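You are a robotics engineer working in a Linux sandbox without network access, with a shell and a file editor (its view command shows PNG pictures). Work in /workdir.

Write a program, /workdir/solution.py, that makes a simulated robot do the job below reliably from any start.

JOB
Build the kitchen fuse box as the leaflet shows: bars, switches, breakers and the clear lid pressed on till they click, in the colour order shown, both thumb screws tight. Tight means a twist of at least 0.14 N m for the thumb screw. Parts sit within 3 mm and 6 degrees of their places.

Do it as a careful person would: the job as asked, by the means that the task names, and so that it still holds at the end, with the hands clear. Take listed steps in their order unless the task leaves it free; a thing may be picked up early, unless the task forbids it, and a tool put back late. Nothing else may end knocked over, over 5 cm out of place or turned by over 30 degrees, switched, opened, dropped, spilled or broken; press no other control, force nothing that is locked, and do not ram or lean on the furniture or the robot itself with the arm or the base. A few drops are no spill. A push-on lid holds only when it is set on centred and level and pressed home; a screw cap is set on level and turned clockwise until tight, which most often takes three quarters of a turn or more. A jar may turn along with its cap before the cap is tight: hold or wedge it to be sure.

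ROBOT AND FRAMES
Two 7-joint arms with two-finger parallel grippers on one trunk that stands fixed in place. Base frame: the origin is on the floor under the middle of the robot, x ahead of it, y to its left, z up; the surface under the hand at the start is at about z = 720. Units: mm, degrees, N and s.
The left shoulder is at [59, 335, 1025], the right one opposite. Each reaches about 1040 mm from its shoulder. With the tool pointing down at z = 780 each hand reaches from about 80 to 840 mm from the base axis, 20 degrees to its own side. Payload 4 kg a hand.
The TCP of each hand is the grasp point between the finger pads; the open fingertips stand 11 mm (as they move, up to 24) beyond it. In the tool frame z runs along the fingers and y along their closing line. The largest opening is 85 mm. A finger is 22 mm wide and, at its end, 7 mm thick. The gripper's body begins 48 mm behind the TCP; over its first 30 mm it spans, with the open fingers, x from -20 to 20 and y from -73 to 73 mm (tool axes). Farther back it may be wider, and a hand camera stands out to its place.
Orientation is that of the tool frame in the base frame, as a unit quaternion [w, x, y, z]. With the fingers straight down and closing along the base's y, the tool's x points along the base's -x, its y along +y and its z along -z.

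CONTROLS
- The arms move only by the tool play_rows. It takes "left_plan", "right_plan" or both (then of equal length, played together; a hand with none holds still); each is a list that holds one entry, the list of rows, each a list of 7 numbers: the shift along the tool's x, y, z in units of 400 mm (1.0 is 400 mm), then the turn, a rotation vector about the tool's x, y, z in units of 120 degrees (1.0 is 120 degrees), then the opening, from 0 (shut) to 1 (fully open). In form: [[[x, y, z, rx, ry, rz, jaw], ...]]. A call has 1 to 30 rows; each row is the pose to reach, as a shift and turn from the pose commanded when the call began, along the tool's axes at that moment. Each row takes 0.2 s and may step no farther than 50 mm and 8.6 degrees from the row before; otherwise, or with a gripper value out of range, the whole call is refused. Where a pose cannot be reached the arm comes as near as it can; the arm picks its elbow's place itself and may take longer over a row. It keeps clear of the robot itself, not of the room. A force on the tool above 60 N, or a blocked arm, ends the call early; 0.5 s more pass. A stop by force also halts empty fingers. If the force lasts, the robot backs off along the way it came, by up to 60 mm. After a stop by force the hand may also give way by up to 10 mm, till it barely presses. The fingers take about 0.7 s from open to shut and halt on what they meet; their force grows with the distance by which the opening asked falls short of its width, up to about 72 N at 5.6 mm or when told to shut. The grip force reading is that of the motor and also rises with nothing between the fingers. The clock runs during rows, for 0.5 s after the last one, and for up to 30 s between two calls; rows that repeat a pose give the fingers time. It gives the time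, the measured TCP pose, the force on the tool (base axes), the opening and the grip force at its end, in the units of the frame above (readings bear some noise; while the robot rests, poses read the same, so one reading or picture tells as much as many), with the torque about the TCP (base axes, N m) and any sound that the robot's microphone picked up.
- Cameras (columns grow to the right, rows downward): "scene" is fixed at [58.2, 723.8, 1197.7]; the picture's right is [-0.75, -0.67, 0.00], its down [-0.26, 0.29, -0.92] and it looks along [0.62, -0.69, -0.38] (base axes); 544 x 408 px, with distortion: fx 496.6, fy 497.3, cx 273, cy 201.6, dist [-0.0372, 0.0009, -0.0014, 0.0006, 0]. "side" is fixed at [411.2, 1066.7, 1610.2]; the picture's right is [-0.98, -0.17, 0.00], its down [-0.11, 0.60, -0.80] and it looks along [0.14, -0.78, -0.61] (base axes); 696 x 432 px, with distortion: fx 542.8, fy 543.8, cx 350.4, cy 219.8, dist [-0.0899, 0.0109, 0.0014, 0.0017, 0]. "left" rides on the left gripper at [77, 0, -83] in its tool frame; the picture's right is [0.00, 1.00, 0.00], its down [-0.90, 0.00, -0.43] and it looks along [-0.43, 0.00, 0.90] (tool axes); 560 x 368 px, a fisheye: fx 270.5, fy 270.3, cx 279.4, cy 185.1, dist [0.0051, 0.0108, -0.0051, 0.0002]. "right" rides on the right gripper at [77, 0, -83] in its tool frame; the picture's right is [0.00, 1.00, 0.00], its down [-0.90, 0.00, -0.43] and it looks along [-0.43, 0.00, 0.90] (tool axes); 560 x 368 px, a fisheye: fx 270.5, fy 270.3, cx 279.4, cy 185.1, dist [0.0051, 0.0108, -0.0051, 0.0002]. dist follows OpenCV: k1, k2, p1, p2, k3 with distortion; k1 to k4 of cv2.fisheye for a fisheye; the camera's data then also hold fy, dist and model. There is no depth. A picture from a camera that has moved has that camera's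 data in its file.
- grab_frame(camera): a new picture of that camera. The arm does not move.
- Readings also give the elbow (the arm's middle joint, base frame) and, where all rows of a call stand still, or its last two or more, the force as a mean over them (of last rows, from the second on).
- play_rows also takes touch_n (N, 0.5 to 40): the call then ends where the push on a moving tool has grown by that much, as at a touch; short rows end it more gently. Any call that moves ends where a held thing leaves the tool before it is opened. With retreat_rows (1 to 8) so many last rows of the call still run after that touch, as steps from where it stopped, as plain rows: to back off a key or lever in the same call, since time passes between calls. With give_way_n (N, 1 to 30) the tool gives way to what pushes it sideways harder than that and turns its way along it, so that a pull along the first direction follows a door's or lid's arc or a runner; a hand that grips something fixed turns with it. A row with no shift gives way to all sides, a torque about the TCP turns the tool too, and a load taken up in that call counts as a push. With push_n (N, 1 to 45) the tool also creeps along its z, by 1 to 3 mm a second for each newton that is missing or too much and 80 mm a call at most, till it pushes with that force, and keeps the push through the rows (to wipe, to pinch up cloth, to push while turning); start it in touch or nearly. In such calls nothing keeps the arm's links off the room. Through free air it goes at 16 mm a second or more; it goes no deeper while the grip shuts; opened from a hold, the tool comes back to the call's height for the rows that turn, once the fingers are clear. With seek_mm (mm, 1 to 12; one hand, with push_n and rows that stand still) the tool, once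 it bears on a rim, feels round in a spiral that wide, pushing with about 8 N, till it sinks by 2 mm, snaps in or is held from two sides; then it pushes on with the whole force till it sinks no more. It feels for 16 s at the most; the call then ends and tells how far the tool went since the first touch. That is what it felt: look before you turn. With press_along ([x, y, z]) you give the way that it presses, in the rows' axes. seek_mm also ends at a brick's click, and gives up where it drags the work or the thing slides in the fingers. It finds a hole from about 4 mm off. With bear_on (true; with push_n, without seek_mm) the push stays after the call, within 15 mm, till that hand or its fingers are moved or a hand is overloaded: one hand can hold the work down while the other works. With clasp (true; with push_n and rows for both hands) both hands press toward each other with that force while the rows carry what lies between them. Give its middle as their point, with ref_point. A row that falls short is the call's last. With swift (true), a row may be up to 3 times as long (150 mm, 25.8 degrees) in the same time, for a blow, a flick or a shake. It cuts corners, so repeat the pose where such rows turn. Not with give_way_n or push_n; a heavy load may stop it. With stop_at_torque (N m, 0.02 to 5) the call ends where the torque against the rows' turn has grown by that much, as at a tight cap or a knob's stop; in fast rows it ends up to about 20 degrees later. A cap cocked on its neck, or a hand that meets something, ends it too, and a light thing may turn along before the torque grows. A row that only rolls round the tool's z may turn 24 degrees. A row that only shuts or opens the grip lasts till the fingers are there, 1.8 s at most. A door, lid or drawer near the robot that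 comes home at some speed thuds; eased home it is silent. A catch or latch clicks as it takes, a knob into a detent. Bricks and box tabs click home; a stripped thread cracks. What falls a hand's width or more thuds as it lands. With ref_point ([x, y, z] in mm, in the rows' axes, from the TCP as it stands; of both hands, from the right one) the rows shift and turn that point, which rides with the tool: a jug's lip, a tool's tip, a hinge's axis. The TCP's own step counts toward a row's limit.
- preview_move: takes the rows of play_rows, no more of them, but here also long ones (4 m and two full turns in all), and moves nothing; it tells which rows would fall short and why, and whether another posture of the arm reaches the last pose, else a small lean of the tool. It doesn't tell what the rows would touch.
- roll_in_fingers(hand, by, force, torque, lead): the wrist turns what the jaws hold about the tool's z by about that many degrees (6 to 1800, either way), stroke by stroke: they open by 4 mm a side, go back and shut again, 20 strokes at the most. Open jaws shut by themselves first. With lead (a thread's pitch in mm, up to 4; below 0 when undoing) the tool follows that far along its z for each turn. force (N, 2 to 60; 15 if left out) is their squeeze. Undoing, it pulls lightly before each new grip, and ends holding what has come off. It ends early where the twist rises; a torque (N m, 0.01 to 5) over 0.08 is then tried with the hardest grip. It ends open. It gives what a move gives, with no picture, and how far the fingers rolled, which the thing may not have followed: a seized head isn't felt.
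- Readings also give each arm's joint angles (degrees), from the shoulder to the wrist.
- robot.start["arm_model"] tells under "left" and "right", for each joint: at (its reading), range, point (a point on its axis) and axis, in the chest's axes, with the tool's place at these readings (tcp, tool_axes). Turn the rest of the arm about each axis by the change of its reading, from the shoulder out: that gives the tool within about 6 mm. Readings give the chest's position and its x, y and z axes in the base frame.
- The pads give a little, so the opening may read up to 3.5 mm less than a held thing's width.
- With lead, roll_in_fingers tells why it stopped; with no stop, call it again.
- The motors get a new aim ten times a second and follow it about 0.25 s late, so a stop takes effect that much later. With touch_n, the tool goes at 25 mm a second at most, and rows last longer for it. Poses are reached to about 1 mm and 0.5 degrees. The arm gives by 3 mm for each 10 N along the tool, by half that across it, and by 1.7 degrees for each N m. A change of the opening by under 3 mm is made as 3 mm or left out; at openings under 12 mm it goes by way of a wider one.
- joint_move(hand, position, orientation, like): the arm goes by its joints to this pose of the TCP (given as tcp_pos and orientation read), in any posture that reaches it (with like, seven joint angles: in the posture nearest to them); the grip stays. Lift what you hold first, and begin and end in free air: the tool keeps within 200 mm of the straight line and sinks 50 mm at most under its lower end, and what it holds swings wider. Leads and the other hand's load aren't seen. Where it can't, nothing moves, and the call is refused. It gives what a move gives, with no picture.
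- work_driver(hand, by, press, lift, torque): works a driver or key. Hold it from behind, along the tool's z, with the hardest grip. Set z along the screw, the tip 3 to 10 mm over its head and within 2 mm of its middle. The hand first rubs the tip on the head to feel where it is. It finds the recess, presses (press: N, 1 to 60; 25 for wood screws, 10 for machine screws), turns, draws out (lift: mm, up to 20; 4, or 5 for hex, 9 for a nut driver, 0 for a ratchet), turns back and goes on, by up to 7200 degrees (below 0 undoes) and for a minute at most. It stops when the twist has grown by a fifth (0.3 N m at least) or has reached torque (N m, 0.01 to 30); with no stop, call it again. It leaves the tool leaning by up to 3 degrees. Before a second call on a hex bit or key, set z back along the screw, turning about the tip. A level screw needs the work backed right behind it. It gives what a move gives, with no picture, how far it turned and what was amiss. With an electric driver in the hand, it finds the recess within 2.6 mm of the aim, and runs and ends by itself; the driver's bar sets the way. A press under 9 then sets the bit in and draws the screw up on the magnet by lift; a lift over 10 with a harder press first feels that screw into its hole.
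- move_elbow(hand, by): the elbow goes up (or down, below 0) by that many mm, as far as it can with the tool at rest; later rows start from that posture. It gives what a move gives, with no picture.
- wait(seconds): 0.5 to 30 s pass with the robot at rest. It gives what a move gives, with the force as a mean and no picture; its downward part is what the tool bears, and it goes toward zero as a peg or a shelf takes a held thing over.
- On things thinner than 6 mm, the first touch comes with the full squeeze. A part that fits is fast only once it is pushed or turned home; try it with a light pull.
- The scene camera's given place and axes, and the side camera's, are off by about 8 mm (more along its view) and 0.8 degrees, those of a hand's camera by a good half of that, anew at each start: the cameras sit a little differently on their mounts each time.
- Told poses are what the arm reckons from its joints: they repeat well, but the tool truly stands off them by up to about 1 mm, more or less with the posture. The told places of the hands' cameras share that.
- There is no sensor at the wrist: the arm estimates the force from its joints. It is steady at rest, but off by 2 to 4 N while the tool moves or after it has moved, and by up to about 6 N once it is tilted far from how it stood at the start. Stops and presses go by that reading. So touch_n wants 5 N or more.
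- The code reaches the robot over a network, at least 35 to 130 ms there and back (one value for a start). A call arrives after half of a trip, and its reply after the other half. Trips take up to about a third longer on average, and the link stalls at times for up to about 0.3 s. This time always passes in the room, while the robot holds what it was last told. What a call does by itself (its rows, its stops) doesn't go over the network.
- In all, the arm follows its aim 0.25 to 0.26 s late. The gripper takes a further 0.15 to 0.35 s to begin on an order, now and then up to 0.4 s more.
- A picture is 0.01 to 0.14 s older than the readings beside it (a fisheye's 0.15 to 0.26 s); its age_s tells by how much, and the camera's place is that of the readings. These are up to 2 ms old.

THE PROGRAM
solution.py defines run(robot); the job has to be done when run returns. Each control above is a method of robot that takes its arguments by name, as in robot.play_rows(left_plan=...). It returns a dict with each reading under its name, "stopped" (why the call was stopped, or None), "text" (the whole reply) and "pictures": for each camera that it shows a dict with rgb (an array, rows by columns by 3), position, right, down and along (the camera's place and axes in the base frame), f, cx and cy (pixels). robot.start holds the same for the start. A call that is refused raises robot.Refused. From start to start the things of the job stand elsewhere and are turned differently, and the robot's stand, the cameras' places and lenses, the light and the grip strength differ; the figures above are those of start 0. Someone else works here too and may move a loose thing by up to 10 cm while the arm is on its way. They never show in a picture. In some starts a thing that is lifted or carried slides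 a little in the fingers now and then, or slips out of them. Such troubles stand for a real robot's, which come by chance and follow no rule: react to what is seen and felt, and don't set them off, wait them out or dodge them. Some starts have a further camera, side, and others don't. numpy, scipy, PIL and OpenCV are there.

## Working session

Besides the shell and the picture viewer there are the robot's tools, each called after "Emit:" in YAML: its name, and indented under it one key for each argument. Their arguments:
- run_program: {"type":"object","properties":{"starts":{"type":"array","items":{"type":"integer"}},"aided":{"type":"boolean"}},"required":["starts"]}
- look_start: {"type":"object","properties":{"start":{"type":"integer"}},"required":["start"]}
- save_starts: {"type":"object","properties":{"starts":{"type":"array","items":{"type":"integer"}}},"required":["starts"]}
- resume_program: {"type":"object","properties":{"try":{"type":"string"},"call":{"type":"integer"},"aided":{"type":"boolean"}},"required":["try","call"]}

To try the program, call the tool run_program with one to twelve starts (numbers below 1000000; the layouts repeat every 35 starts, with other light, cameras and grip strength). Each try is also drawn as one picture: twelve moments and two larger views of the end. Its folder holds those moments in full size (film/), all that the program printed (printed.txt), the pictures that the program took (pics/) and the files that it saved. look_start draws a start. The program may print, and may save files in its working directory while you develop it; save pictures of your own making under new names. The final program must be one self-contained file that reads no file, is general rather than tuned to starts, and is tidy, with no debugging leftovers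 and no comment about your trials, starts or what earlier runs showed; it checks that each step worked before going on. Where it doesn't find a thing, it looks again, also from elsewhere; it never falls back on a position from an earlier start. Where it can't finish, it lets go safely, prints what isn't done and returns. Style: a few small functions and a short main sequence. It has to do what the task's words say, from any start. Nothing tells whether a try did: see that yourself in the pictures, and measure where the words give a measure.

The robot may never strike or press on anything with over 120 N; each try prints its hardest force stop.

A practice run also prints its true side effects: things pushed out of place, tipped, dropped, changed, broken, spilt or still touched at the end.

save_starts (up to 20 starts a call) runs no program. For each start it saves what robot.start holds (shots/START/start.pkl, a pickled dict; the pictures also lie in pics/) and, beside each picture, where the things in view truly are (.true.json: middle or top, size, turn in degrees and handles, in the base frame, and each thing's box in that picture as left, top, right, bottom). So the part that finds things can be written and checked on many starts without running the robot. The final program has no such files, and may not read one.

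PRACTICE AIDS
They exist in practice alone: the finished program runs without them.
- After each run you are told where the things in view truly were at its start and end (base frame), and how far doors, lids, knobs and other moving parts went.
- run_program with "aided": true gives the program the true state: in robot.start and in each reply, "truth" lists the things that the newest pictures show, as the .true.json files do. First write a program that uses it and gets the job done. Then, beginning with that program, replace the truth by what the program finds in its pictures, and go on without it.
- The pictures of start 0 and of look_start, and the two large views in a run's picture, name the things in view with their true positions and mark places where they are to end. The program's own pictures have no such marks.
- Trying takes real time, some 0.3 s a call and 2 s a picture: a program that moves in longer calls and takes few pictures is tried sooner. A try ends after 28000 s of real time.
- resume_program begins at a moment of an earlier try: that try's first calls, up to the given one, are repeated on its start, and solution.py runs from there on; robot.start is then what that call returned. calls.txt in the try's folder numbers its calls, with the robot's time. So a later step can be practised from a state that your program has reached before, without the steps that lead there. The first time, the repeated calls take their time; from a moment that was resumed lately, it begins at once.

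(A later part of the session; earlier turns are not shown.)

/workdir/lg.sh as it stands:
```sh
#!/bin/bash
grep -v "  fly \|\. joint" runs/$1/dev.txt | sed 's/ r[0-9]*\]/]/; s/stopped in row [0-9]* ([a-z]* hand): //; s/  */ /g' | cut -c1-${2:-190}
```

Emit:
run_program:
  starts: [142,143,144,156,157,158,159,160,161,162,164,165]

```text
start 142: the program ran to its end; ended at 2096 s after 1082 calls; force stops 0; side effects: none; picture: runs/029_start142/film.png
truly, at the start (base frame, mm): cable grommet middle [505.0, 118.0, 725.0], turned -79.0 degrees; cable grommet middle [540.0, -4.0, 746.0], turned -90.0 degrees; cable grommet middle [540.0, -68.0, 746.0], turned -90.0 degrees; busbar middle [592.0, -20.0, 743.0], turned -90.0 degrees; fuse box cover middle [707.0, 243.0, 749.0], turned -90.0 degrees; blue neutral bar middle [575.0, -251.0, 739.0], turned -169.0 degrees; green earth bar middle [554.0, -340.0, 739.0], turned 93.0 degrees; main switch middle [755.0, -225.0, 770.0], turned -90.0 degrees; earth leakage switch middle [653.0, -350.0, 770.0], turned -90.0 degrees; purple breaker middle [755.0, -415.0, 770.0], turned -90.0 degrees; blue breaker middle [653.0, -215.0, 770.0], turned -90.0 degrees; black breaker middle [755.0, -325.0, 770.0], turned -90.0 degrees; black breaker middle [653.0, -285.0, 770.0], turned -90.0 degrees; orange breaker middle [653.0, -415.0, 770.0], turned -90.0 degrees; green breaker middle [755.0, -280.0, 770.0], turned -90.0 degrees; blank module middle [536.0, -450.0, 741.0], turned -103.0 degrees
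truly, at the end (base frame, mm): cable grommet middle [791.0, 15.0, 757.0], turned 90.0 degrees; cable grommet middle [790.0, -40.0, 757.0], turned -90.0 degrees; cable grommet middle [791.0, -94.0, 757.0], turned -90.0 degrees; busbar middle [664.0, -12.0, 746.0], turned -90.0 degrees; fuse box cover middle [707.0, -40.0, 789.0], turned -90.0 degrees; blue neutral bar middle [763.0, 2.0, 749.0], turned 90.0 degrees; green earth bar middle [763.0, -82.0, 749.0], turned 90.0 degrees; main switch middle [707.0, -122.0, 776.0], turned -90.0 degrees; earth leakage switch middle [707.0, -85.0, 776.0], turned -90.0 degrees; purple breaker middle [707.0, -58.0, 776.0], turned -90.0 degrees; blue breaker middle [707.0, -39.0, 776.0], turned -90.0 degrees; black breaker middle [707.0, -3.0, 776.0], turned -90.0 degrees; black breaker middle [707.0, -21.0, 776.0], turned -90.0 degrees; orange breaker middle [707.0, 16.0, 776.0], turned -90.0 degrees; green breaker middle [707.0, 34.0, 776.0], turned -90.0 degrees; blank module middle [707.0, 53.0, 771.0], turned 90.0 degrees
Trouble: the green bar is not where it was
Trouble: the busbar has slipped out of the fingers
Trouble: the green breaker has slipped out of the fingers
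Trouble: the thumb screw has slipped out of the fingers
The fuse box is built.
calls 1082 pics 139 t 2096.0 real 2755 cpu 216

start 143: the program ran to its end; ended at 2232 s after 1161 calls; force stops 0; side effects: none; picture: runs/029_start143/film.png
truly, at the start (base frame, mm): cable grommet middle [493.0, 65.0, 725.0], turned 45.0 degrees; cable grommet middle [540.0, -4.0, 746.0], turned -90.0 degrees; cable grommet middle [540.0, -68.0, 746.0], turned -90.0 degrees; busbar middle [592.0, -20.0, 743.0], turned -90.0 degrees; fuse box cover middle [707.0, 243.0, 749.0], turned -90.0 degrees; blue neutral bar middle [541.0, -257.0, 739.0], turned 27.0 degrees; green earth bar middle [539.0, -345.0, 739.0], turned -2.0 degrees; main switch middle [755.0, -225.0, 770.0], turned -90.0 degrees; earth leakage switch middle [642.0, -361.0, 750.0], turned -74.0 degrees; purple breaker middle [755.0, -415.0, 770.0], turned -90.0 degrees; blue breaker middle [653.0, -215.0, 770.0], turned -90.0 degrees; black breaker middle [755.0, -325.0, 770.0], turned -90.0 degrees; black breaker middle [653.0, -285.0, 770.0], turned -90.0 degrees; orange breaker middle [653.0, -415.0, 770.0], turned -90.0 degrees; green breaker middle [755.0, -280.0, 770.0], turned -90.0 degrees; blank module middle [506.0, -423.0, 737.0], turned -180.0 degrees
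truly, at the end (base frame, mm): cable grommet middle [791.0, -95.0, 757.0], turned -90.0 degrees; cable grommet middle [791.0, -40.0, 757.0], turned -90.0 degrees; cable grommet middle [791.0, 15.0, 757.0], turned -90.0 degrees; busbar middle [665.0, -12.0, 746.0], turned -90.0 degrees; fuse box cover middle [708.0, -40.0, 789.0], turned -90.0 degrees; blue neutral bar middle [764.0, 2.0, 749.0], turned 90.0 degrees; green earth bar middle [763.0, -82.0, 749.0], turned -90.0 degrees; main switch middle [707.0, -123.0, 776.0], turned -90.0 degrees; earth leakage switch middle [707.0, -86.0, 776.0], turned -90.0 degrees; purple breaker middle [707.0, -58.0, 776.0], turned -90.0 degrees; blue breaker middle [707.0, -40.0, 776.0], turned -90.0 degrees; black breaker middle [708.0, -3.0, 776.0], turned -90.0 degrees; black breaker middle [707.0, -21.0, 776.0], turned -90.0 degrees; orange breaker middle [708.0, 15.0, 776.0], turned -91.0 degrees; green breaker middle [708.0, 34.0, 776.0], turned -90.0 degrees; blank module middle [708.0, 52.0, 771.0], turned 90.0 degrees
Trouble: the black breaker has slipped out of the fingers
Trouble: the cover has slipped out of the fingers
The fuse box is built.
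calls 1161 pics 155 t 2232.0 real 3004 cpu 311

start 144: the program ran to its end; ended at 2205 s after 1193 calls; force stops 0; side effects: none; picture: runs/029_start144/film.png
truly, at the start (base frame, mm): cable grommet middle [556.0, 142.0, 746.0], turned -33.0 degrees; cable grommet middle [540.0, 46.0, 746.0], turned -90.0 degrees; cable grommet middle [540.0, -18.0, 746.0], turned -90.0 degrees; busbar middle [592.0, 30.0, 743.0], turned -90.0 degrees; fuse box cover middle [707.0, 293.0, 749.0], turned -90.0 degrees; blue neutral bar middle [525.0, -169.0, 739.0], turned -118.0 degrees; green earth bar middle [532.0, -318.0, 739.0], turned -102.0 degrees; main switch middle [755.0, -175.0, 770.0], turned -90.0 degrees; earth leakage switch middle [523.0, -398.0, 750.0], turned -109.0 degrees; purple breaker middle [755.0, -365.0, 770.0], turned -90.0 degrees; blue breaker middle [653.0, -165.0, 770.0], turned -90.0 degrees; black breaker middle [755.0, -275.0, 770.0], turned -90.0 degrees; black breaker middle [653.0, -235.0, 770.0], turned -90.0 degrees; orange breaker middle [653.0, -365.0, 770.0], turned -90.0 degrees; green breaker middle [755.0, -230.0, 770.0], turned -90.0 degrees; blank module middle [755.0, -320.0, 765.0], turned -90.0 degrees
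truly, at the end (base frame, mm): cable grommet middle [791.0, 10.0, 757.0], turned -90.0 degrees; cable grommet middle [791.0, 65.0, 757.0], turned -90.0 degrees; cable grommet middle [791.0, -45.0, 757.0], turned -90.0 degrees; busbar middle [664.0, 38.0, 746.0], turned -90.0 degrees; fuse box cover middle [708.0, 10.0, 789.0], turned -90.0 degrees; blue neutral bar middle [763.0, 52.0, 749.0], turned 90.0 degrees; green earth bar middle [763.0, -32.0, 749.0], turned 90.0 degrees; main switch middle [707.0, -73.0, 776.0], turned -90.0 degrees; earth leakage switch middle [707.0, -36.0, 776.0], turned 90.0 degrees; purple breaker middle [707.0, -8.0, 776.0], turned -90.0 degrees; blue breaker middle [707.0, 10.0, 776.0], turned -90.0 degrees; black breaker middle [707.0, 47.0, 776.0], turned -90.0 degrees; black breaker middle [707.0, 29.0, 776.0], turned -90.0 degrees; orange breaker middle [707.0, 65.0, 776.0], turned -90.0 degrees; green breaker middle [707.0, 84.0, 776.0], turned -90.0 degrees; blank module middle [707.0, 102.0, 771.0], turned -90.0 degrees
Trouble: the blue bar was not grasped as planned
Trouble: the green bar has slipped out of the fingers
Trouble: the busbar has slipped out of the fingers
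Trouble: the purple breaker has slipped out of the fingers
Trouble: the green breaker does not go in
The fuse box is built.
calls 1193 pics 148 t 2205.4 real 2915 cpu 213

start 156: the program ran to its end; ended at 2013 s after 1074 calls; force stops 0; side effects: none; picture: runs/029_start156/film.png
truly, at the start (base frame, mm): cable grommet middle [586.0, 187.0, 746.0], turned 179.0 degrees; cable grommet middle [491.0, 54.0, 725.0], turned -93.0 degrees; cable grommet middle [540.0, 32.0, 746.0], turned -90.0 degrees; busbar middle [592.0, 80.0, 743.0], turned -90.0 degrees; fuse box cover middle [707.0, 343.0, 749.0], turned -90.0 degrees; blue neutral bar middle [567.0, -139.0, 739.0], turned -154.0 degrees; green earth bar middle [537.0, -354.0, 739.0], turned 149.0 degrees; main switch middle [755.0, -125.0, 770.0], turned -90.0 degrees; earth leakage switch middle [653.0, -250.0, 770.0], turned -90.0 degrees; purple breaker middle [755.0, -315.0, 770.0], turned -90.0 degrees; blue breaker middle [653.0, -115.0, 770.0], turned -90.0 degrees; black breaker middle [755.0, -225.0, 770.0], turned -90.0 degrees; black breaker middle [653.0, -185.0, 770.0], turned -90.0 degrees; orange breaker middle [653.0, -315.0, 770.0], turned -90.0 degrees; green breaker middle [755.0, -180.0, 770.0], turned -90.0 degrees; blank module middle [833.0, -325.0, 736.0], turned 0.0 degrees
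truly, at the end (base frame, mm): cable grommet middle [791.0, 115.0, 757.0], turned -90.0 degrees; cable grommet middle [791.0, 60.0, 757.0], turned 90.0 degrees; cable grommet middle [791.0, 5.0, 757.0], turned -90.0 degrees; busbar middle [665.0, 88.0, 746.0], turned -90.0 degrees; fuse box cover middle [707.0, 60.0, 789.0], turned -90.0 degrees; blue neutral bar middle [764.0, 102.0, 749.0], turned 90.0 degrees; green earth bar middle [763.0, 18.0, 749.0], turned 90.0 degrees; main switch middle [707.0, -22.0, 776.0], turned -90.0 degrees; earth leakage switch middle [707.0, 14.0, 776.0], turned -90.0 degrees; purple breaker middle [707.0, 42.0, 776.0], turned -90.0 degrees; blue breaker middle [708.0, 60.0, 776.0], turned -90.0 degrees; black breaker middle [708.0, 79.0, 776.0], turned -90.0 degrees; black breaker middle [708.0, 97.0, 776.0], turned -90.0 degrees; orange breaker middle [708.0, 116.0, 776.0], turned -90.0 degrees; green breaker middle [708.0, 134.0, 776.0], turned -90.0 degrees; blank module middle [708.0, 152.0, 771.0], turned 90.0 degrees
Trouble: the grommet is not free for the fingers
Trouble: the green bar has slipped out of the fingers
The fuse box is built.
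calls 1074 pics 141 t 2012.7 real 2727 cpu 253

start 157: the program ran to its end; ended at 1729 s after 930 calls; force stops 1, the hardest at 60 N; side effects: fusebox case tipped; fusebox lid broken; fusebox device5 is still touched; picture: runs/029_start157/film.png
truly, at the start (base frame, mm): cable grommet middle [528.0, -142.0, 746.0], turned -38.0 degrees; cable grommet middle [497.0, 169.0, 725.0], turned -59.0 degrees; cable grommet middle [540.0, -18.0, 746.0], turned -90.0 degrees; busbar middle [592.0, 30.0, 743.0], turned -90.0 degrees; fuse box cover middle [707.0, 293.0, 749.0], turned -90.0 degrees; blue neutral bar middle [540.0, -232.0, 739.0], turned -146.0 degrees; green earth bar middle [562.0, -400.0, 739.0], turned 82.0 degrees; main switch middle [755.0, -175.0, 770.0], turned -90.0 degrees; earth leakage switch middle [619.0, -315.0, 750.0], turned -85.0 degrees; purple breaker middle [755.0, -365.0, 770.0], turned -90.0 degrees; blue breaker middle [653.0, -165.0, 770.0], turned -90.0 degrees; black breaker middle [755.0, -275.0, 770.0], turned -90.0 degrees; black breaker middle [653.0, -235.0, 770.0], turned -90.0 degrees; orange breaker middle [653.0, -365.0, 770.0], turned -90.0 degrees; green breaker middle [755.0, -230.0, 770.0], turned -90.0 degrees; blank module middle [755.0, -320.0, 765.0], turned -90.0 degrees
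truly, at the end (base frame, mm): cable grommet middle [468.0, 528.0, 906.0], turned 0.0 degrees; cable grommet middle [429.0, 528.0, 945.0], turned -180.0 degrees; cable grommet middle [390.0, 528.0, 983.0], turned 0.0 degrees; busbar middle [401.0, 401.0, 955.0], turned 0.0 degrees; fuse box cover middle [479.0, 316.0, 748.0], turned -89.0 degrees; blue neutral bar middle [393.0, 500.0, 969.0], turned -180.0 degrees; green earth bar middle [453.0, 500.0, 910.0], turned -180.0 degrees; main switch middle [501.0, 444.0, 900.0], turned 0.0 degrees; earth leakage switch middle [475.0, 444.0, 926.0], turned 1.0 degrees; purple breaker middle [455.0, 444.0, 945.0], turned 0.0 degrees; blue breaker middle [442.0, 444.0, 958.0], turned 0.0 degrees; black breaker middle [415.0, 444.0, 984.0], turned 0.0 degrees; black breaker middle [429.0, 444.0, 971.0], turned 0.0 degrees; orange breaker middle [444.0, -373.0, 770.0], turned -99.0 degrees; green breaker middle [562.0, -256.0, 770.0], turned -99.0 degrees; blank module middle [549.0, -345.0, 765.0], turned -100.0 degrees
Trouble: the black breaker does not go in
Trouble: the black breaker has slipped out of the fingers
Trouble: the right arm was stopped on its way
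Trouble: the black breaker is not to be found
Trouble: the black breaker is not to be found
Trouble: the black breaker is not to be found
Trouble: the left arm was stopped on its way
Trouble: the left arm was stopped on its way
Trouble: the left arm was stopped on its way
Trouble: the left arm was stopped on its way
Trouble: the left arm was stopped on its way
Trouble: the left arm was stopped on its way
Trouble: the left arm was stopped on its way
Trouble: the left arm was stopped on its way
Trouble: the left arm was stopped on its way
Trouble: the left arm was stopped on its way
Trouble: the left arm was stopped on its way
Trouble: the left arm was stopped on its way
Trouble: the left arm was stopped on its way
Trouble: the left arm was stopped on its way
Trouble: the left arm was stopped on its way
Not done: black breaker, orange breaker, green breaker, blank module, cover, thumb screw, thumb screw, clear lid
calls 930 pics 134 t 1728.6 real 3075 cpu 798

start 158: the program ran to its end; ended at 2418 s after 1262 calls; force stops 0; side effects: none; picture: runs/029_start158/film.png
truly, at the start (base frame, mm): cable grommet middle [506.0, 182.0, 725.0], turned 85.0 degrees; cable grommet middle [540.0, -4.0, 746.0], turned -90.0 degrees; cable grommet middle [540.0, -68.0, 746.0], turned -90.0 degrees; busbar middle [592.0, -20.0, 743.0], turned -90.0 degrees; fuse box cover middle [707.0, 243.0, 749.0], turned -90.0 degrees; blue neutral bar middle [570.0, -294.0, 739.0], turned 62.0 degrees; green earth bar middle [681.0, -470.0, 727.0], turned -2.0 degrees; main switch middle [755.0, -225.0, 770.0], turned -90.0 degrees; earth leakage switch middle [653.0, -350.0, 770.0], turned -90.0 degrees; purple breaker middle [755.0, -415.0, 770.0], turned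 -90.0 degrees; blue breaker middle [653.0, -215.0, 770.0], turned -90.0 degrees; black breaker middle [755.0, -325.0, 770.0], turned -90.0 degrees; black breaker middle [653.0, -285.0, 770.0], turned -90.0 degrees; orange breaker middle [653.0, -415.0, 770.0], turned -90.0 degrees; green breaker middle [755.0, -280.0, 770.0], turned -90.0 degrees; blank module middle [529.0, -434.0, 741.0], turned -159.0 degrees
truly, at the end (base frame, mm): cable grommet middle [790.0, -94.0, 757.0], turned 90.0 degrees; cable grommet middle [790.0, 16.0, 757.0], turned -90.0 degrees; cable grommet middle [790.0, -39.0, 757.0], turned -90.0 degrees; busbar middle [663.0, -11.0, 746.0], turned -90.0 degrees; fuse box cover middle [706.0, -38.0, 789.0], turned -90.0 degrees; blue neutral bar middle [762.0, 3.0, 749.0], turned 90.0 degrees; green earth bar middle [762.0, -81.0, 749.0], turned 90.0 degrees; main switch middle [706.0, -122.0, 776.0], turned -90.0 degrees; earth leakage switch middle [706.0, -85.0, 776.0], turned -90.0 degrees; purple breaker middle [706.0, -57.0, 776.0], turned -90.0 degrees; blue breaker middle [706.0, -39.0, 776.0], turned -90.0 degrees; black breaker middle [706.0, -2.0, 776.0], turned -90.0 degrees; black breaker middle [706.0, -21.0, 776.0], turned -90.0 degrees; orange breaker middle [706.0, 16.0, 776.0], turned -90.0 degrees; green breaker middle [706.0, 35.0, 776.0], turned -90.0 degrees; blank module middle [706.0, 53.0, 771.0], turned 90.0 degrees
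Trouble: the thumb screw has slipped out of the fingers
The fuse box is built.
calls 1262 pics 166 t 2418.2 real 3277 cpu 245

start 159: the program ran to its end; ended at 3055 s after 1425 calls; force stops 0; side effects: none; picture: runs/029_start159/film.png
truly, at the start (base frame, mm): cable grommet middle [509.0, 289.0, 731.0], turned 89.0 degrees; cable grommet middle [591.0, 157.0, 746.0], turned -109.0 degrees; cable grommet middle [494.0, 66.0, 725.0], turned -92.0 degrees; busbar middle [592.0, 30.0, 743.0], turned -90.0 degrees; fuse box cover middle [707.0, 293.0, 749.0], turned -90.0 degrees; blue neutral bar middle [534.0, -219.0, 739.0], turned -46.0 degrees; green earth bar middle [528.0, -306.0, 739.0], turned 14.0 degrees; main switch middle [755.0, -175.0, 770.0], turned -90.0 degrees; earth leakage switch middle [653.0, -300.0, 770.0], turned -90.0 degrees; purple breaker middle [755.0, -365.0, 770.0], turned -90.0 degrees; blue breaker middle [653.0, -165.0, 770.0], turned -90.0 degrees; black breaker middle [755.0, -275.0, 770.0], turned -90.0 degrees; black breaker middle [653.0, -235.0, 770.0], turned -90.0 degrees; orange breaker middle [653.0, -365.0, 770.0], turned -90.0 degrees; green breaker middle [755.0, -230.0, 770.0], turned -90.0 degrees; blank module middle [755.0, -320.0, 765.0], turned -90.0 degrees
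truly, at the end (base frame, mm): cable grommet middle [792.0, -46.0, 757.0], turned -90.0 degrees; cable grommet middle [791.0, 10.0, 757.0], turned 90.0 degrees; cable grommet middle [791.0, 65.0, 757.0], turned 90.0 degrees; busbar middle [665.0, 37.0, 746.0], turned -90.0 degrees; fuse box cover middle [708.0, 293.0, 749.0], turned -90.0 degrees; blue neutral bar middle [764.0, 52.0, 749.0], turned 90.0 degrees; green earth bar middle [764.0, -32.0, 749.0], turned 90.0 degrees; main switch middle [708.0, -73.0, 776.0], turned -90.0 degrees; earth leakage switch middle [708.0, -37.0, 776.0], turned -89.0 degrees; purple breaker middle [708.0, -9.0, 776.0], turned -90.0 degrees; blue breaker middle [708.0, 9.0, 776.0], turned -90.0 degrees; black breaker middle [758.0, -229.0, 741.0], turned 59.0 degrees; black breaker middle [708.0, 28.0, 776.0], turned -90.0 degrees; orange breaker middle [654.0, -365.0, 770.0], turned -90.0 degrees; green breaker middle [645.0, -186.0, 770.0], turned -30.0 degrees; blank module middle [756.0, -320.0, 765.0], turned -90.0 degrees
Trouble: the black breaker has slipped out of the fingers
Trouble: the black breaker has slipped out of the fingers
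Trouble: the black breaker has slipped out of the fingers
Trouble: the black breaker does not click
Trouble: the black breaker does not click
Trouble: the black breaker does not click
Trouble: the black breaker does not click
Trouble: the black breaker does not click
Trouble: the black breaker does not click
Trouble: the black breaker does not click
Trouble: the black breaker does not click
Trouble: the black breaker has slipped out of the fingers
Trouble: the black breaker does not click
Trouble: the black breaker does not click
Not done: black breaker, orange breaker, green breaker, blank module, cover, thumb screw, thumb screw, clear lid
calls 1425 pics 212 t 3054.9 real 3805 cpu 596

start 160: the program ran to its end; ended at 2270 s after 1154 calls; force stops 0; side effects: none; picture: runs/029_start160/film.png
truly, at the start (base frame, mm): cable grommet middle [503.0, 146.0, 725.0], turned -103.0 degrees; cable grommet middle [540.0, 46.0, 746.0], turned -90.0 degrees; cable grommet middle [525.0, -57.0, 746.0], turned 110.0 degrees; busbar middle [592.0, 30.0, 743.0], turned -90.0 degrees; fuse box cover middle [707.0, 293.0, 749.0], turned -90.0 degrees; blue neutral bar middle [547.0, -192.0, 739.0], turned 107.0 degrees; green earth bar middle [523.0, -373.0, 739.0], turned -130.0 degrees; main switch middle [755.0, -175.0, 770.0], turned -90.0 degrees; earth leakage switch middle [541.0, -293.0, 750.0], turned -164.0 degrees; purple breaker middle [755.0, -365.0, 770.0], turned -90.0 degrees; blue breaker middle [653.0, -165.0, 770.0], turned -90.0 degrees; black breaker middle [755.0, -275.0, 770.0], turned -90.0 degrees; black breaker middle [653.0, -235.0, 770.0], turned -90.0 degrees; orange breaker middle [653.0, -365.0, 770.0], turned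 -90.0 degrees; green breaker middle [755.0, -230.0, 770.0], turned -90.0 degrees; blank module middle [707.0, -322.0, 741.0], turned 72.0 degrees
truly, at the end (base frame, mm): cable grommet middle [791.0, -45.0, 757.0], turned 90.0 degrees; cable grommet middle [791.0, 65.0, 757.0], turned -90.0 degrees; cable grommet middle [791.0, 11.0, 757.0], turned 90.0 degrees; busbar middle [664.0, 38.0, 746.0], turned -90.0 degrees; fuse box cover middle [708.0, 11.0, 789.0], turned -90.0 degrees; blue neutral bar middle [763.0, 52.0, 749.0], turned 90.0 degrees; green earth bar middle [763.0, -32.0, 749.0], turned 90.0 degrees; main switch middle [707.0, -72.0, 776.0], turned -90.0 degrees; earth leakage switch middle [707.0, -36.0, 776.0], turned -90.0 degrees; purple breaker middle [707.0, -8.0, 776.0], turned -90.0 degrees; blue breaker middle [707.0, 10.0, 776.0], turned -90.0 degrees; black breaker middle [707.0, 47.0, 776.0], turned -90.0 degrees; black breaker middle [707.0, 29.0, 776.0], turned -90.0 degrees; orange breaker middle [707.0, 66.0, 776.0], turned -90.0 degrees; green breaker middle [707.0, 84.0, 776.0], turned -91.0 degrees; blank module middle [707.0, 102.0, 771.0], turned 90.0 degrees
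Trouble: the blank module has slipped out of the fingers
Trouble: the thumb screw has slipped out of the fingers
Trouble: the hand has no room with the thumb screw
The fuse box is built.
calls 1154 pics 157 t 2269.8 real 2951 cpu 265

start 161: the program ran to its end; ended at 2092 s after 1108 calls; force stops 0; side effects: none; picture: runs/029_start161/film.png
truly, at the start (base frame, mm): cable grommet middle [498.0, -13.0, 725.0], turned 94.0 degrees; cable grommet middle [503.0, 285.0, 725.0], turned -72.0 degrees; cable grommet middle [556.0, 153.0, 746.0], turned -92.0 degrees; busbar middle [592.0, 80.0, 743.0], turned -90.0 degrees; fuse box cover middle [707.0, 343.0, 749.0], turned -90.0 degrees; blue neutral bar middle [528.0, -188.0, 739.0], turned 177.0 degrees; green earth bar middle [547.0, -298.0, 739.0], turned 153.0 degrees; main switch middle [755.0, -125.0, 770.0], turned -90.0 degrees; earth leakage switch middle [653.0, -250.0, 770.0], turned -90.0 degrees; purple breaker middle [755.0, -315.0, 770.0], turned -90.0 degrees; blue breaker middle [653.0, -115.0, 770.0], turned -90.0 degrees; black breaker middle [755.0, -225.0, 770.0], turned -90.0 degrees; black breaker middle [653.0, -185.0, 770.0], turned -90.0 degrees; orange breaker middle [653.0, -315.0, 770.0], turned -90.0 degrees; green breaker middle [755.0, -180.0, 770.0], turned -90.0 degrees; blank module middle [755.0, -270.0, 765.0], turned -90.0 degrees
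truly, at the end (base frame, mm): cable grommet middle [791.0, 5.0, 757.0], turned -90.0 degrees; cable grommet middle [790.0, 60.0, 757.0], turned 90.0 degrees; cable grommet middle [791.0, 115.0, 757.0], turned -89.0 degrees; busbar middle [664.0, 88.0, 746.0], turned -90.0 degrees; fuse box cover middle [706.0, 60.0, 789.0], turned -90.0 degrees; blue neutral bar middle [763.0, 102.0, 749.0], turned 90.0 degrees; green earth bar middle [763.0, 18.0, 749.0], turned 90.0 degrees; main switch middle [707.0, -22.0, 776.0], turned -90.0 degrees; earth leakage switch middle [707.0, 14.0, 776.0], turned -90.0 degrees; purple breaker middle [707.0, 42.0, 776.0], turned -90.0 degrees; blue breaker middle [707.0, 60.0, 776.0], turned -90.0 degrees; black breaker middle [707.0, 97.0, 776.0], turned -90.0 degrees; black breaker middle [707.0, 79.0, 776.0], turned -90.0 degrees; orange breaker middle [707.0, 116.0, 776.0], turned -90.0 degrees; green breaker middle [707.0, 134.0, 776.0], turned -90.0 degrees; blank module middle [707.0, 152.0, 771.0], turned -90.0 degrees
The fuse box is built.
calls 1108 pics 145 t 2092.5 real 2772 cpu 250

start 162: the program ran to its end; ended at 1779 s after 947 calls; force stops 0; side effects: none; picture: runs/029_start162/film.png
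truly, at the start (base frame, mm): cable grommet middle [535.0, 386.0, 746.0], turned -72.0 degrees; cable grommet middle [572.0, 145.0, 746.0], turned 178.0 degrees; cable grommet middle [540.0, -18.0, 746.0], turned -90.0 degrees; busbar middle [592.0, 30.0, 743.0], turned -90.0 degrees; fuse box cover middle [786.0, 357.0, 747.0], turned -171.0 degrees; blue neutral bar middle [565.0, -185.0, 739.0], turned -33.0 degrees; green earth bar middle [666.0, -284.0, 739.0], turned -162.0 degrees; main switch middle [755.0, -175.0, 770.0], turned -90.0 degrees; earth leakage switch middle [524.0, -383.0, 750.0], turned -142.0 degrees; purple breaker middle [755.0, -365.0, 770.0], turned -90.0 degrees; blue breaker middle [653.0, -165.0, 770.0], turned -90.0 degrees; black breaker middle [755.0, -275.0, 770.0], turned -90.0 degrees; black breaker middle [653.0, -235.0, 770.0], turned -90.0 degrees; orange breaker middle [653.0, -365.0, 770.0], turned -90.0 degrees; green breaker middle [755.0, -230.0, 770.0], turned -90.0 degrees; blank module middle [698.0, -418.0, 738.0], turned -90.0 degrees
truly, at the end (base frame, mm): cable grommet middle [791.0, -44.0, 757.0], turned 90.0 degrees; cable grommet middle [790.0, 66.0, 757.0], turned -90.0 degrees; cable grommet middle [791.0, 10.0, 757.0], turned -90.0 degrees; busbar middle [664.0, 39.0, 746.0], turned -90.0 degrees; fuse box cover middle [707.0, 10.0, 789.0], turned -90.0 degrees; blue neutral bar middle [763.0, 52.0, 749.0], turned 90.0 degrees; main switch middle [707.0, -72.0, 776.0], turned -90.0 degrees; earth leakage switch middle [707.0, -35.0, 776.0], turned -90.0 degrees; purple breaker middle [707.0, -8.0, 776.0], turned -89.0 degrees; blue breaker middle [707.0, 11.0, 776.0], turned -90.0 degrees; black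 breaker middle [707.0, 47.0, 776.0], turned -90.0 degrees; black breaker middle [707.0, 29.0, 776.0], turned -90.0 degrees; orange breaker middle [707.0, 66.0, 776.0], turned -90.0 degrees; green breaker middle [707.0, 84.0, 776.0], turned -90.0 degrees; blank module middle [707.0, 103.0, 771.0], turned 90.0 degrees; thumb screw middle [771.0, 115.0, 792.0], turned -78.0 degrees
Trouble: the green bar is not where it was
The fuse box is built.
calls 947 pics 115 t 1778.8 real 2443 cpu 191

start 164: the program ran to its end; ended at 2043 s after 1088 calls; force stops 0; side effects: none; picture: runs/029_start164/film.png
truly, at the start (base frame, mm): cable grommet middle [540.0, 110.0, 746.0], turned -90.0 degrees; cable grommet middle [559.0, 157.0, 746.0], turned -48.0 degrees; cable grommet middle [540.0, -18.0, 746.0], turned -90.0 degrees; busbar middle [592.0, 30.0, 743.0], turned -90.0 degrees; fuse box cover middle [707.0, 293.0, 749.0], turned -90.0 degrees; blue neutral bar middle [526.0, -186.0, 739.0], turned -142.0 degrees; green earth bar middle [529.0, -341.0, 739.0], turned 71.0 degrees; main switch middle [755.0, -175.0, 770.0], turned -90.0 degrees; earth leakage switch middle [653.0, -300.0, 770.0], turned -90.0 degrees; purple breaker middle [755.0, -365.0, 770.0], turned -90.0 degrees; blue breaker middle [653.0, -165.0, 770.0], turned -90.0 degrees; black breaker middle [755.0, -275.0, 770.0], turned -90.0 degrees; black breaker middle [653.0, -235.0, 770.0], turned -90.0 degrees; orange breaker middle [653.0, -365.0, 770.0], turned -90.0 degrees; green breaker middle [755.0, -230.0, 770.0], turned -90.0 degrees; blank module middle [799.0, -317.0, 741.0], turned -13.0 degrees
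truly, at the end (base frame, mm): cable grommet middle [791.0, 11.0, 757.0], turned -90.0 degrees; cable grommet middle [790.0, -44.0, 757.0], turned -90.0 degrees; cable grommet middle [790.0, 66.0, 757.0], turned -90.0 degrees; busbar middle [664.0, 39.0, 746.0], turned -90.0 degrees; fuse box cover middle [706.0, 11.0, 789.0], turned -90.0 degrees; blue neutral bar middle [763.0, 53.0, 749.0], turned 90.0 degrees; green earth bar middle [763.0, -31.0, 749.0], turned 90.0 degrees; main switch middle [707.0, -72.0, 776.0], turned -90.0 degrees; earth leakage switch middle [707.0, -35.0, 776.0], turned -90.0 degrees; purple breaker middle [707.0, -8.0, 776.0], turned -90.0 degrees; blue breaker middle [707.0, 11.0, 776.0], turned -90.0 degrees; black breaker middle [707.0, 48.0, 776.0], turned -90.0 degrees; black breaker middle [707.0, 29.0, 776.0], turned -90.0 degrees; orange breaker middle [707.0, 66.0, 776.0], turned -90.0 degrees; green breaker middle [707.0, 84.0, 776.0], turned -90.0 degrees; blank module middle [707.0, 103.0, 771.0], turned 90.0 degrees
Trouble: the blank module has slipped out of the fingers
Trouble: the cover has slipped out of the fingers
Trouble: the thumb screw has slipped out of the fingers
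Trouble: the clear lid has slipped out of the fingers
The fuse box is built.
calls 1088 pics 142 t 2043.0 real 2835 cpu 235

start 165: the program ran to its end; ended at 1801 s after 958 calls; force stops 0; side effects: none; picture: runs/029_start165/film.png
truly, at the start (base frame, mm): cable grommet middle [525.0, 21.0, 746.0], turned 160.0 degrees; cable grommet middle [590.0, 145.0, 746.0], turned -73.0 degrees; cable grommet middle [508.0, -204.0, 725.0], turned 90.0 degrees; busbar middle [592.0, 30.0, 743.0], turned -90.0 degrees; fuse box cover middle [707.0, 293.0, 749.0], turned -90.0 degrees; blue neutral bar middle [557.0, -215.0, 746.0], turned -90.0 degrees; green earth bar middle [566.0, -377.0, 739.0], turned -158.0 degrees; main switch middle [755.0, -175.0, 770.0], turned -90.0 degrees; earth leakage switch middle [653.0, -300.0, 770.0], turned -90.0 degrees; purple breaker middle [755.0, -365.0, 770.0], turned -90.0 degrees; blue breaker middle [653.0, -165.0, 770.0], turned -90.0 degrees; black breaker middle [755.0, -275.0, 770.0], turned -90.0 degrees; black breaker middle [653.0, -235.0, 770.0], turned -90.0 degrees; orange breaker middle [653.0, -365.0, 770.0], turned -90.0 degrees; green breaker middle [755.0, -230.0, 770.0], turned -90.0 degrees; blank module middle [830.0, -321.0, 737.0], turned 0.0 degrees
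truly, at the end (base frame, mm): cable grommet middle [790.0, 11.0, 757.0], turned 90.0 degrees; cable grommet middle [790.0, 66.0, 757.0], turned -90.0 degrees; cable grommet middle [790.0, -44.0, 757.0], turned -90.0 degrees; busbar middle [663.0, 38.0, 746.0], turned -90.0 degrees; fuse box cover middle [706.0, 11.0, 789.0], turned -90.0 degrees; blue neutral bar middle [763.0, 53.0, 749.0], turned -90.0 degrees; green earth bar middle [763.0, -31.0, 749.0], turned 90.0 degrees; main switch middle [707.0, -72.0, 776.0], turned -90.0 degrees; earth leakage switch middle [707.0, -36.0, 776.0], turned -90.0 degrees; purple breaker middle [707.0, -8.0, 776.0], turned -90.0 degrees; blue breaker middle [707.0, 10.0, 776.0], turned -90.0 degrees; black breaker middle [707.0, 47.0, 776.0], turned -90.0 degrees; black breaker middle [707.0, 29.0, 776.0], turned -90.0 degrees; orange breaker middle [707.0, 66.0, 776.0], turned -90.0 degrees; green breaker middle [707.0, 84.0, 776.0], turned -90.0 degrees; blank module middle [706.0, 102.0, 771.0], turned 90.0 degrees
The fuse box is built.
calls 958 pics 107 t 1800.9 real 2581 cpu 177
```

```bash
cd /workdir
awk '/FITTED blue breaker/{f=1} f' runs/029_start157/dev.txt | head -90 | cut -c1-210 | sed 's/stopped in row//; s/(right hand)//; s/(left hand)//'
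```

```text
[552 t1023 r1437] FITTED blue breaker
[552 t1023 r1437] HOP black breaker [ 652.6 -234.9  770.2] up[ 0. -0.  1.] yaw90 right w45 lean 15>15 cost 5.2 to [706.9  29.5 776.1] up [0. 0. 1.]
[558 t1036 r1447]   sight black breaker [-0.5  0.1 -0.6  0.1  0.2 -0.2] [0.6, 0.6] 
[566 t1048 r1462]   load [ 0.2 -0.1  0.6 -0.1  1.6 -0.1] 0.44 w45.0 g[-0.3  0.   1. ] 
[566 t1048 r1463]   box [-0.15, -0.59, -1.62, -0.02, -0.0, 0.09] [0.4, 0.41]
[570 t1054 r1473]   load [-0.8  0.1 -0.2 -0.1 -1.4 -0.1] 0.62 w45.0 g[-0.2  0.   1. ] 
[570 t1054 r1474]   box [-0.08, -0.72, -1.57, -0.02, -0.01, 0.04] [0.38, 0.38]
[572 t1059 r1480]   in at [ 0.   0.3  0.7  0.1 -0.3 -0. ] release -0.0
[573 t1062 r1486]    . play_ push_25 [707.8  34.8 811.9] F [-1.3 -0.6 25.1] M [-0.43, 0.47, 0.14] heard: snap
[574 t1062 r1488]   pressed [ 0.2 -0.8 -0.6  0.5 -0.5 -0. ] True
[579 t1069 r1495] FITTED black breaker
[579 t1069 r1495] HOP black breaker [ 754.3 -275.2  770.2] up[ 0. -0.  1.] yaw90 right w45 lean 15>15 cost 5.8 to [707.   48.1 776.1] up [0. 0. 1.]
[583 t1074 r1499]   sight black breaker [-0.1  0.4 -0.3  0.2  0.1  0.1] [0.59, 0.59] 
[591 t1087 r1516]   load [ 1.8  0.2  1.6 -0.3  2.1 -0.3] 0.41 w45.0 g[-0.3  0.   1. ] 
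[591 t1087 r1518]   box [-0.17, -0.5, -1.31, -0.02, -0.0, 0.1] [0.42, 0.42]
[595 t1094 r1528]   load [-0.1  0.2  0.1 -0.2  0.1 -0.5] 0.41 w45.0 g[-0.2  0.   1. ] 
[595 t1094 r1528]   box [-0.17, -0.87, -1.46, 0.0, 0.03, 0.08] [0.38, 0.38]
[597 t1099 r1537]    . play_ touch6 [709.   52.9 819.5] F [-0.9  4.5 -1. ] M [-0.2, -0.3, 0.16]  12 : touch
[599 t1102 r1542]    . play_ touch6 [708.4  52.9 819.4] F [-0.8  4.4 -1.4] M [-0.22, -0.4, 0.08]  3 : touch
[601 t1104 r1549]    . play_ touch6 [707.8  52.6 819.3] F [-0.4  3.  -0.9] M [-0.25, -0.05, 0.07]  3 : touch
[603 t1107 r1556]    . play_ touch6 [708.4  53.5 819.3] F [-0.9 -0.8 -1.1] M [0.0, -0.15, 0.0]  6 : touch
[605 t1110 r1563]    . play_ touch6 [707.6  52.4 819.2] F [ 0.6  3.6 -0.2] M [-0.03, -0.17, 0.12]  4 : touch
[607 t1112 r1570]    . play_ touch6 [707.6  52.6 819.4] F [-0.4  2.9 -1.6] M [0.14, -0.24, 0.16]  4 : touch
[609 t1115 r1576]    . play_ touch6 [707.4  52.5 822. ] F [-0.6  4.   0.5] M [-0.03, -0.17, 0.11]  5 : touch
[611 t1117 r1583]    . play_ touch6 [708.   52.6 819.2] F [-0.5  3.7 -1.2] M [0.03, 0.14, 0.17]  5 : touch
[613 t1120 r1588]    . play_ touch6 [708.6  52.8 819.2] F [-0.2  2.6 -1.2] M [-0.04, -0.03, 0.15]  4 : touch
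[615 t1122 r1594]    . play_ touch6 [708.2  52.2 819.3] F [-0.3  4.2 -3.1] M [-0.07, -0.13, 0.17]  5 : touch
[617 t1125 r1600]    . play_ touch6 [707.2  52.4 820. ] F [ 0.   1.  -0.7] M [-0.01, 0.01, 0.11]  4 : touch
[619 t1127 r1604]    . play_ touch6 [708.3  55.  819.2] F [-2.  -0.4  0.4] M [0.07, -0.18, 0.07]  3 : touch
[621 t1130 r1610]    . play_ touch6 [708.   54.4 819.1] F [-0.3  1.3  0. ] M [0.11, -0.28, 0.09]  6 : touch
[623 t1132 r1616]    . play_ touch6 [707.7  52.5 819.1] F [-0.5  1.3  0.3] M [-0.05, -0.18, 0.07]  4 : touch
[625 t1135 r1621]    . play_ touch6 [707.7  52.2 819.4] F [ 1.   2.4 -1.7] M [0.19, -0.15, 0.09]  4 : touch
[627 t1138 r1627]    . play_ touch6 [707.7  53.7 819.2] F [-1.9  1.4 -1.5] M [-0.13, -0.24, 0.08]  5 : touch
[629 t1140 r1633]    . play_ touch6 [707.3  52.4 819.3] F [-2.1  2.5 -1.5] M [-0.1, -0.28, 0.02]  4 : touch
[631 t1142 r1637]    . play_ touch6 [708.4  55.4 819. ] F [-0.4  0.8  1.3] M [-0.11, -0.09, 0.03]  4 : touch
[633 t1145 r1642]    . play_ touch6 [707.5  55.  819.1] F [-1.3  1.   0.1] M [-0.17, -0.29, 0.06]  5 : touch
[635 t1148 r1647]    . play_ touch6 [707.7  52.1 819.2] F [-1.9  2.8 -0.3] M [-0.35, -0.27, 0.03]  4 : touch
[637 t1150 r1652]    . play_ touch6 [707.2  52.4 819.4] F [-0.6  1.9 -1. ] M [-0.13, -0.12, 0.01]  4 : touch
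[639 t1153 r1656]    . play_ touch6 [708.   55.9 819.1] F [-1.4  0.7  1.3] M [-0.15, -0.1, 0.04]  5 : touch
[641 t1155 r1662]    . play_ touch6 [707.6  52.1 819.3] F [-0.6  1.3  0.1] M [-0.19, 0.12, 0.08]  5 : touch
[643 t1158 r1667]    . play_ touch6 [707.8  52.9 817.9] F [-2.7  1.3 -2. ] M [-0.02, -0.11, 0.06] heard: snap |  4 : touch
[645 t1160 r1671]    . play_ touch6 [707.8  53.  817.9] F [-1.5  0.6 -3.8] M [-0.11, 0.13, 0.12]  3 : touch
[647 t1162 r1676]    . play_ touch6 [708.1  53.2 817.9] F [-6.9 -3.3 -2.1] M [0.0, 0.0, 0.03]  3 : touch
[651 t1167 r1685]    . play_ touch6 [708.1  53.2 817.9] F [-8.2 -3.1 -4.6] M [0.05, -0.31, 0.18]  3 : touch
[653 t1170 r1690]    . play_ touch6 [707.3  53.2 818. ] F [-0.1  0.5 -4.2] M [-0.03, 0.2, 0.13]  3 : touch
[655 t1172 r1694]    . play_ touch6 [708.2  54.1 818.2] F [-4.5 -2.9 -3.8] M [-0.02, -0.07, 0.05]  2 : touch
[661 t1179 r1709]    . play_ touch6 [707.1  52.9 818.2] F [-0.9  1.3 -2.9] M [-0.11, -0.03, -0.02]  3 : touch
[661 t1179 r1709] Trouble: the black breaker does not go in
[662 t1181 r1713]    . play_  [686.5  42.8 819.3] F [ 0.3 -0.6 -4.8] M [0.18, -0.12, -0.06]  3 : the arm was blocked
[663 t1184 r1728]    . play_  [ 603.8 -262.4  926.5] F [-2.3  0.9 -1.7] M [-0.02, -0.41, 0.07]  11 : the held thing left the tool
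[663 t1184 r1729] Trouble: the black breaker has slipped out of the fingers
[663 t1184 r1729] search black breaker [ 603.7 -267.2  888.9] up[0. 0. 1.] yaw90
[664 t1189 r1741]    . play_  [ 606.3 -277.7  916.3] F [-1.8  0.2 -0.7] M [-0.04, -0.28, 0.0]  18 : the force on the tool passed its limit at 60 N (the readings are from after the stop
[664 t1189 r1741] Trouble: the right arm was stopped on its way
[664 t1189 r1741] search black breaker None
[669 t1200 r1751]    . joint  [540.  468.5 926.3] F [-1.2 -1.4 -1. ] M [0.19, -0.32, 0.14] 
[674 t1207 r1758]    . joint  [718.8 469.3 967.5] F [-0.5  0.2  0.3] M [-0.1, 0.09, 0.01] 
[682 t1219 r1768]    . joint  [539.8 289.5 926.7] F [-0.9 -0.1 -0.2] M [-0.04, -0.08, 0.07] 
[690 t1229 r1777]    . joint  [718.8 108.6 967.3] F [-1.6 -0.6 -0.6] M [0.06, -0.21, 0.06] 
[697 t1241 r1787]    . joint  [ 540.1 -469.5  925.2] F [-2.1 -0.4  0.4] M [0.0, -0.28, 0.11] 
[702 t1249 r1793]    . joint  [ 720.5 -469.8  966.7] F [-0.5 -0.7 -2.4] M [-0.03, -0.24, 0.12] 
[710 t1260 r1839]    . joint  [ 541.9 -291.9  924.1] F [ 2.9 -3.2 -2.6] M [0.04, 0.05, -0.21] 
[713 t1263 r1850]    . play_  [ 535.5 -107.8  886.9] F [-0.6 -0.7 -0.7] M [0.05, -0.3, 0.18] heard: thud
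[718 t1270 r1856]    . joint  [ 720.8 -110.2  966.3] F [-2.9 -0.2 -1.5] M [-0.04, -0.61, -0.1] 
[720 t1271 r2142] stock False [('leaflet', array([937.4,   8.8, 850.6])), ('clutter', array([706.9,  10.9, 732. ])), ('cloth', array([ 657. , -561. ,  782.5]))] 
      black breaker None 0.45
      orange breaker [ 626.2 -408.8  770.2] up[-0. -0.  1.] yaw91 0.40
      green breaker None 0.53
      blank module [ 727.4 -361.9  765.5] up[-0. -0.  1.] yaw-89 0.40
      cover [669.  251.6 748.5] up[-0.  0.  1.] yaw91 0.48
      thumb screw None 0.57
      thumb screw None 0.36
      clear lid [529.9 248.2 750.4] up[-0.1 -0.   1. ] yaw91 0.50
[720 t1271 r2142] Trouble: the black breaker is not to be found
[720 t1271 r2142] search black breaker None
[725 t1312 r2167]    . joint  [550.2 429.8 930.4] F [-1.5  0.6 -0.6] M [-0.15, -0.32, -0.12] 
[730 t1320 r2173]    . joint  [730.1 429.1 969.5] F [-1.4 -0.4 -0.8] M [0.17, -0.13, -0.01] 
[738 t1332 r2185]    . joint  [550.3 249.2 929.5] F [-1.2  0.4  0. ] M [-0.11, -0.33, -0.12] 
[746 t1344 r2195]    . joint  [730.9  69.  969.5] F [-1.7  0.5 -0.8] M [-0.09, -0.36, -0.04] 
[753 t1358 r2206]    . joint  [ 551.4 -430.7  928. ] F [-1.2 -0.7 -2.3] M [-0.01, -0.34, 0.04] 
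[758 t1365 r2213]    . joint  [ 731.2 -430.5  968.9] F [-1.3 -0.4 -0.3] M [0.02, -0.25, 0.0] 
[766 t1378 r2224]    . joint  [ 550.9 -250.6  928.8] F [-0.4 -1.2 -0.5] M [0.22, -0.22, 0.18] 
[774 t1388 r2234]    . joint  [731.4 -69.7 968.6] F [ 0.   1.6 -0.6] M [-0.33, -0.25, -0.14] 
[776 t1389 r2461] stock False [('leaflet', array([937.4,   8.8, 850.6])), ('clutter', array([706.9,  10.9, 732. ])), ('cloth', array([ 657. , -561. ,  782.5]))] 
      black breaker None 0.45
      orange breaker [ 548.7 -344.2  770.2] up[ 0. -0.  1.] yaw-100 0.38
      green breaker [ 561.7 -255.2  770.2] up[-0.  0.  1.] yaw81 0.55
      blank module None 0.40
      cover [597.6 268.8 748.5] up[-0. -0.  1.] yaw81 0.49
      thumb screw None 0.57
```

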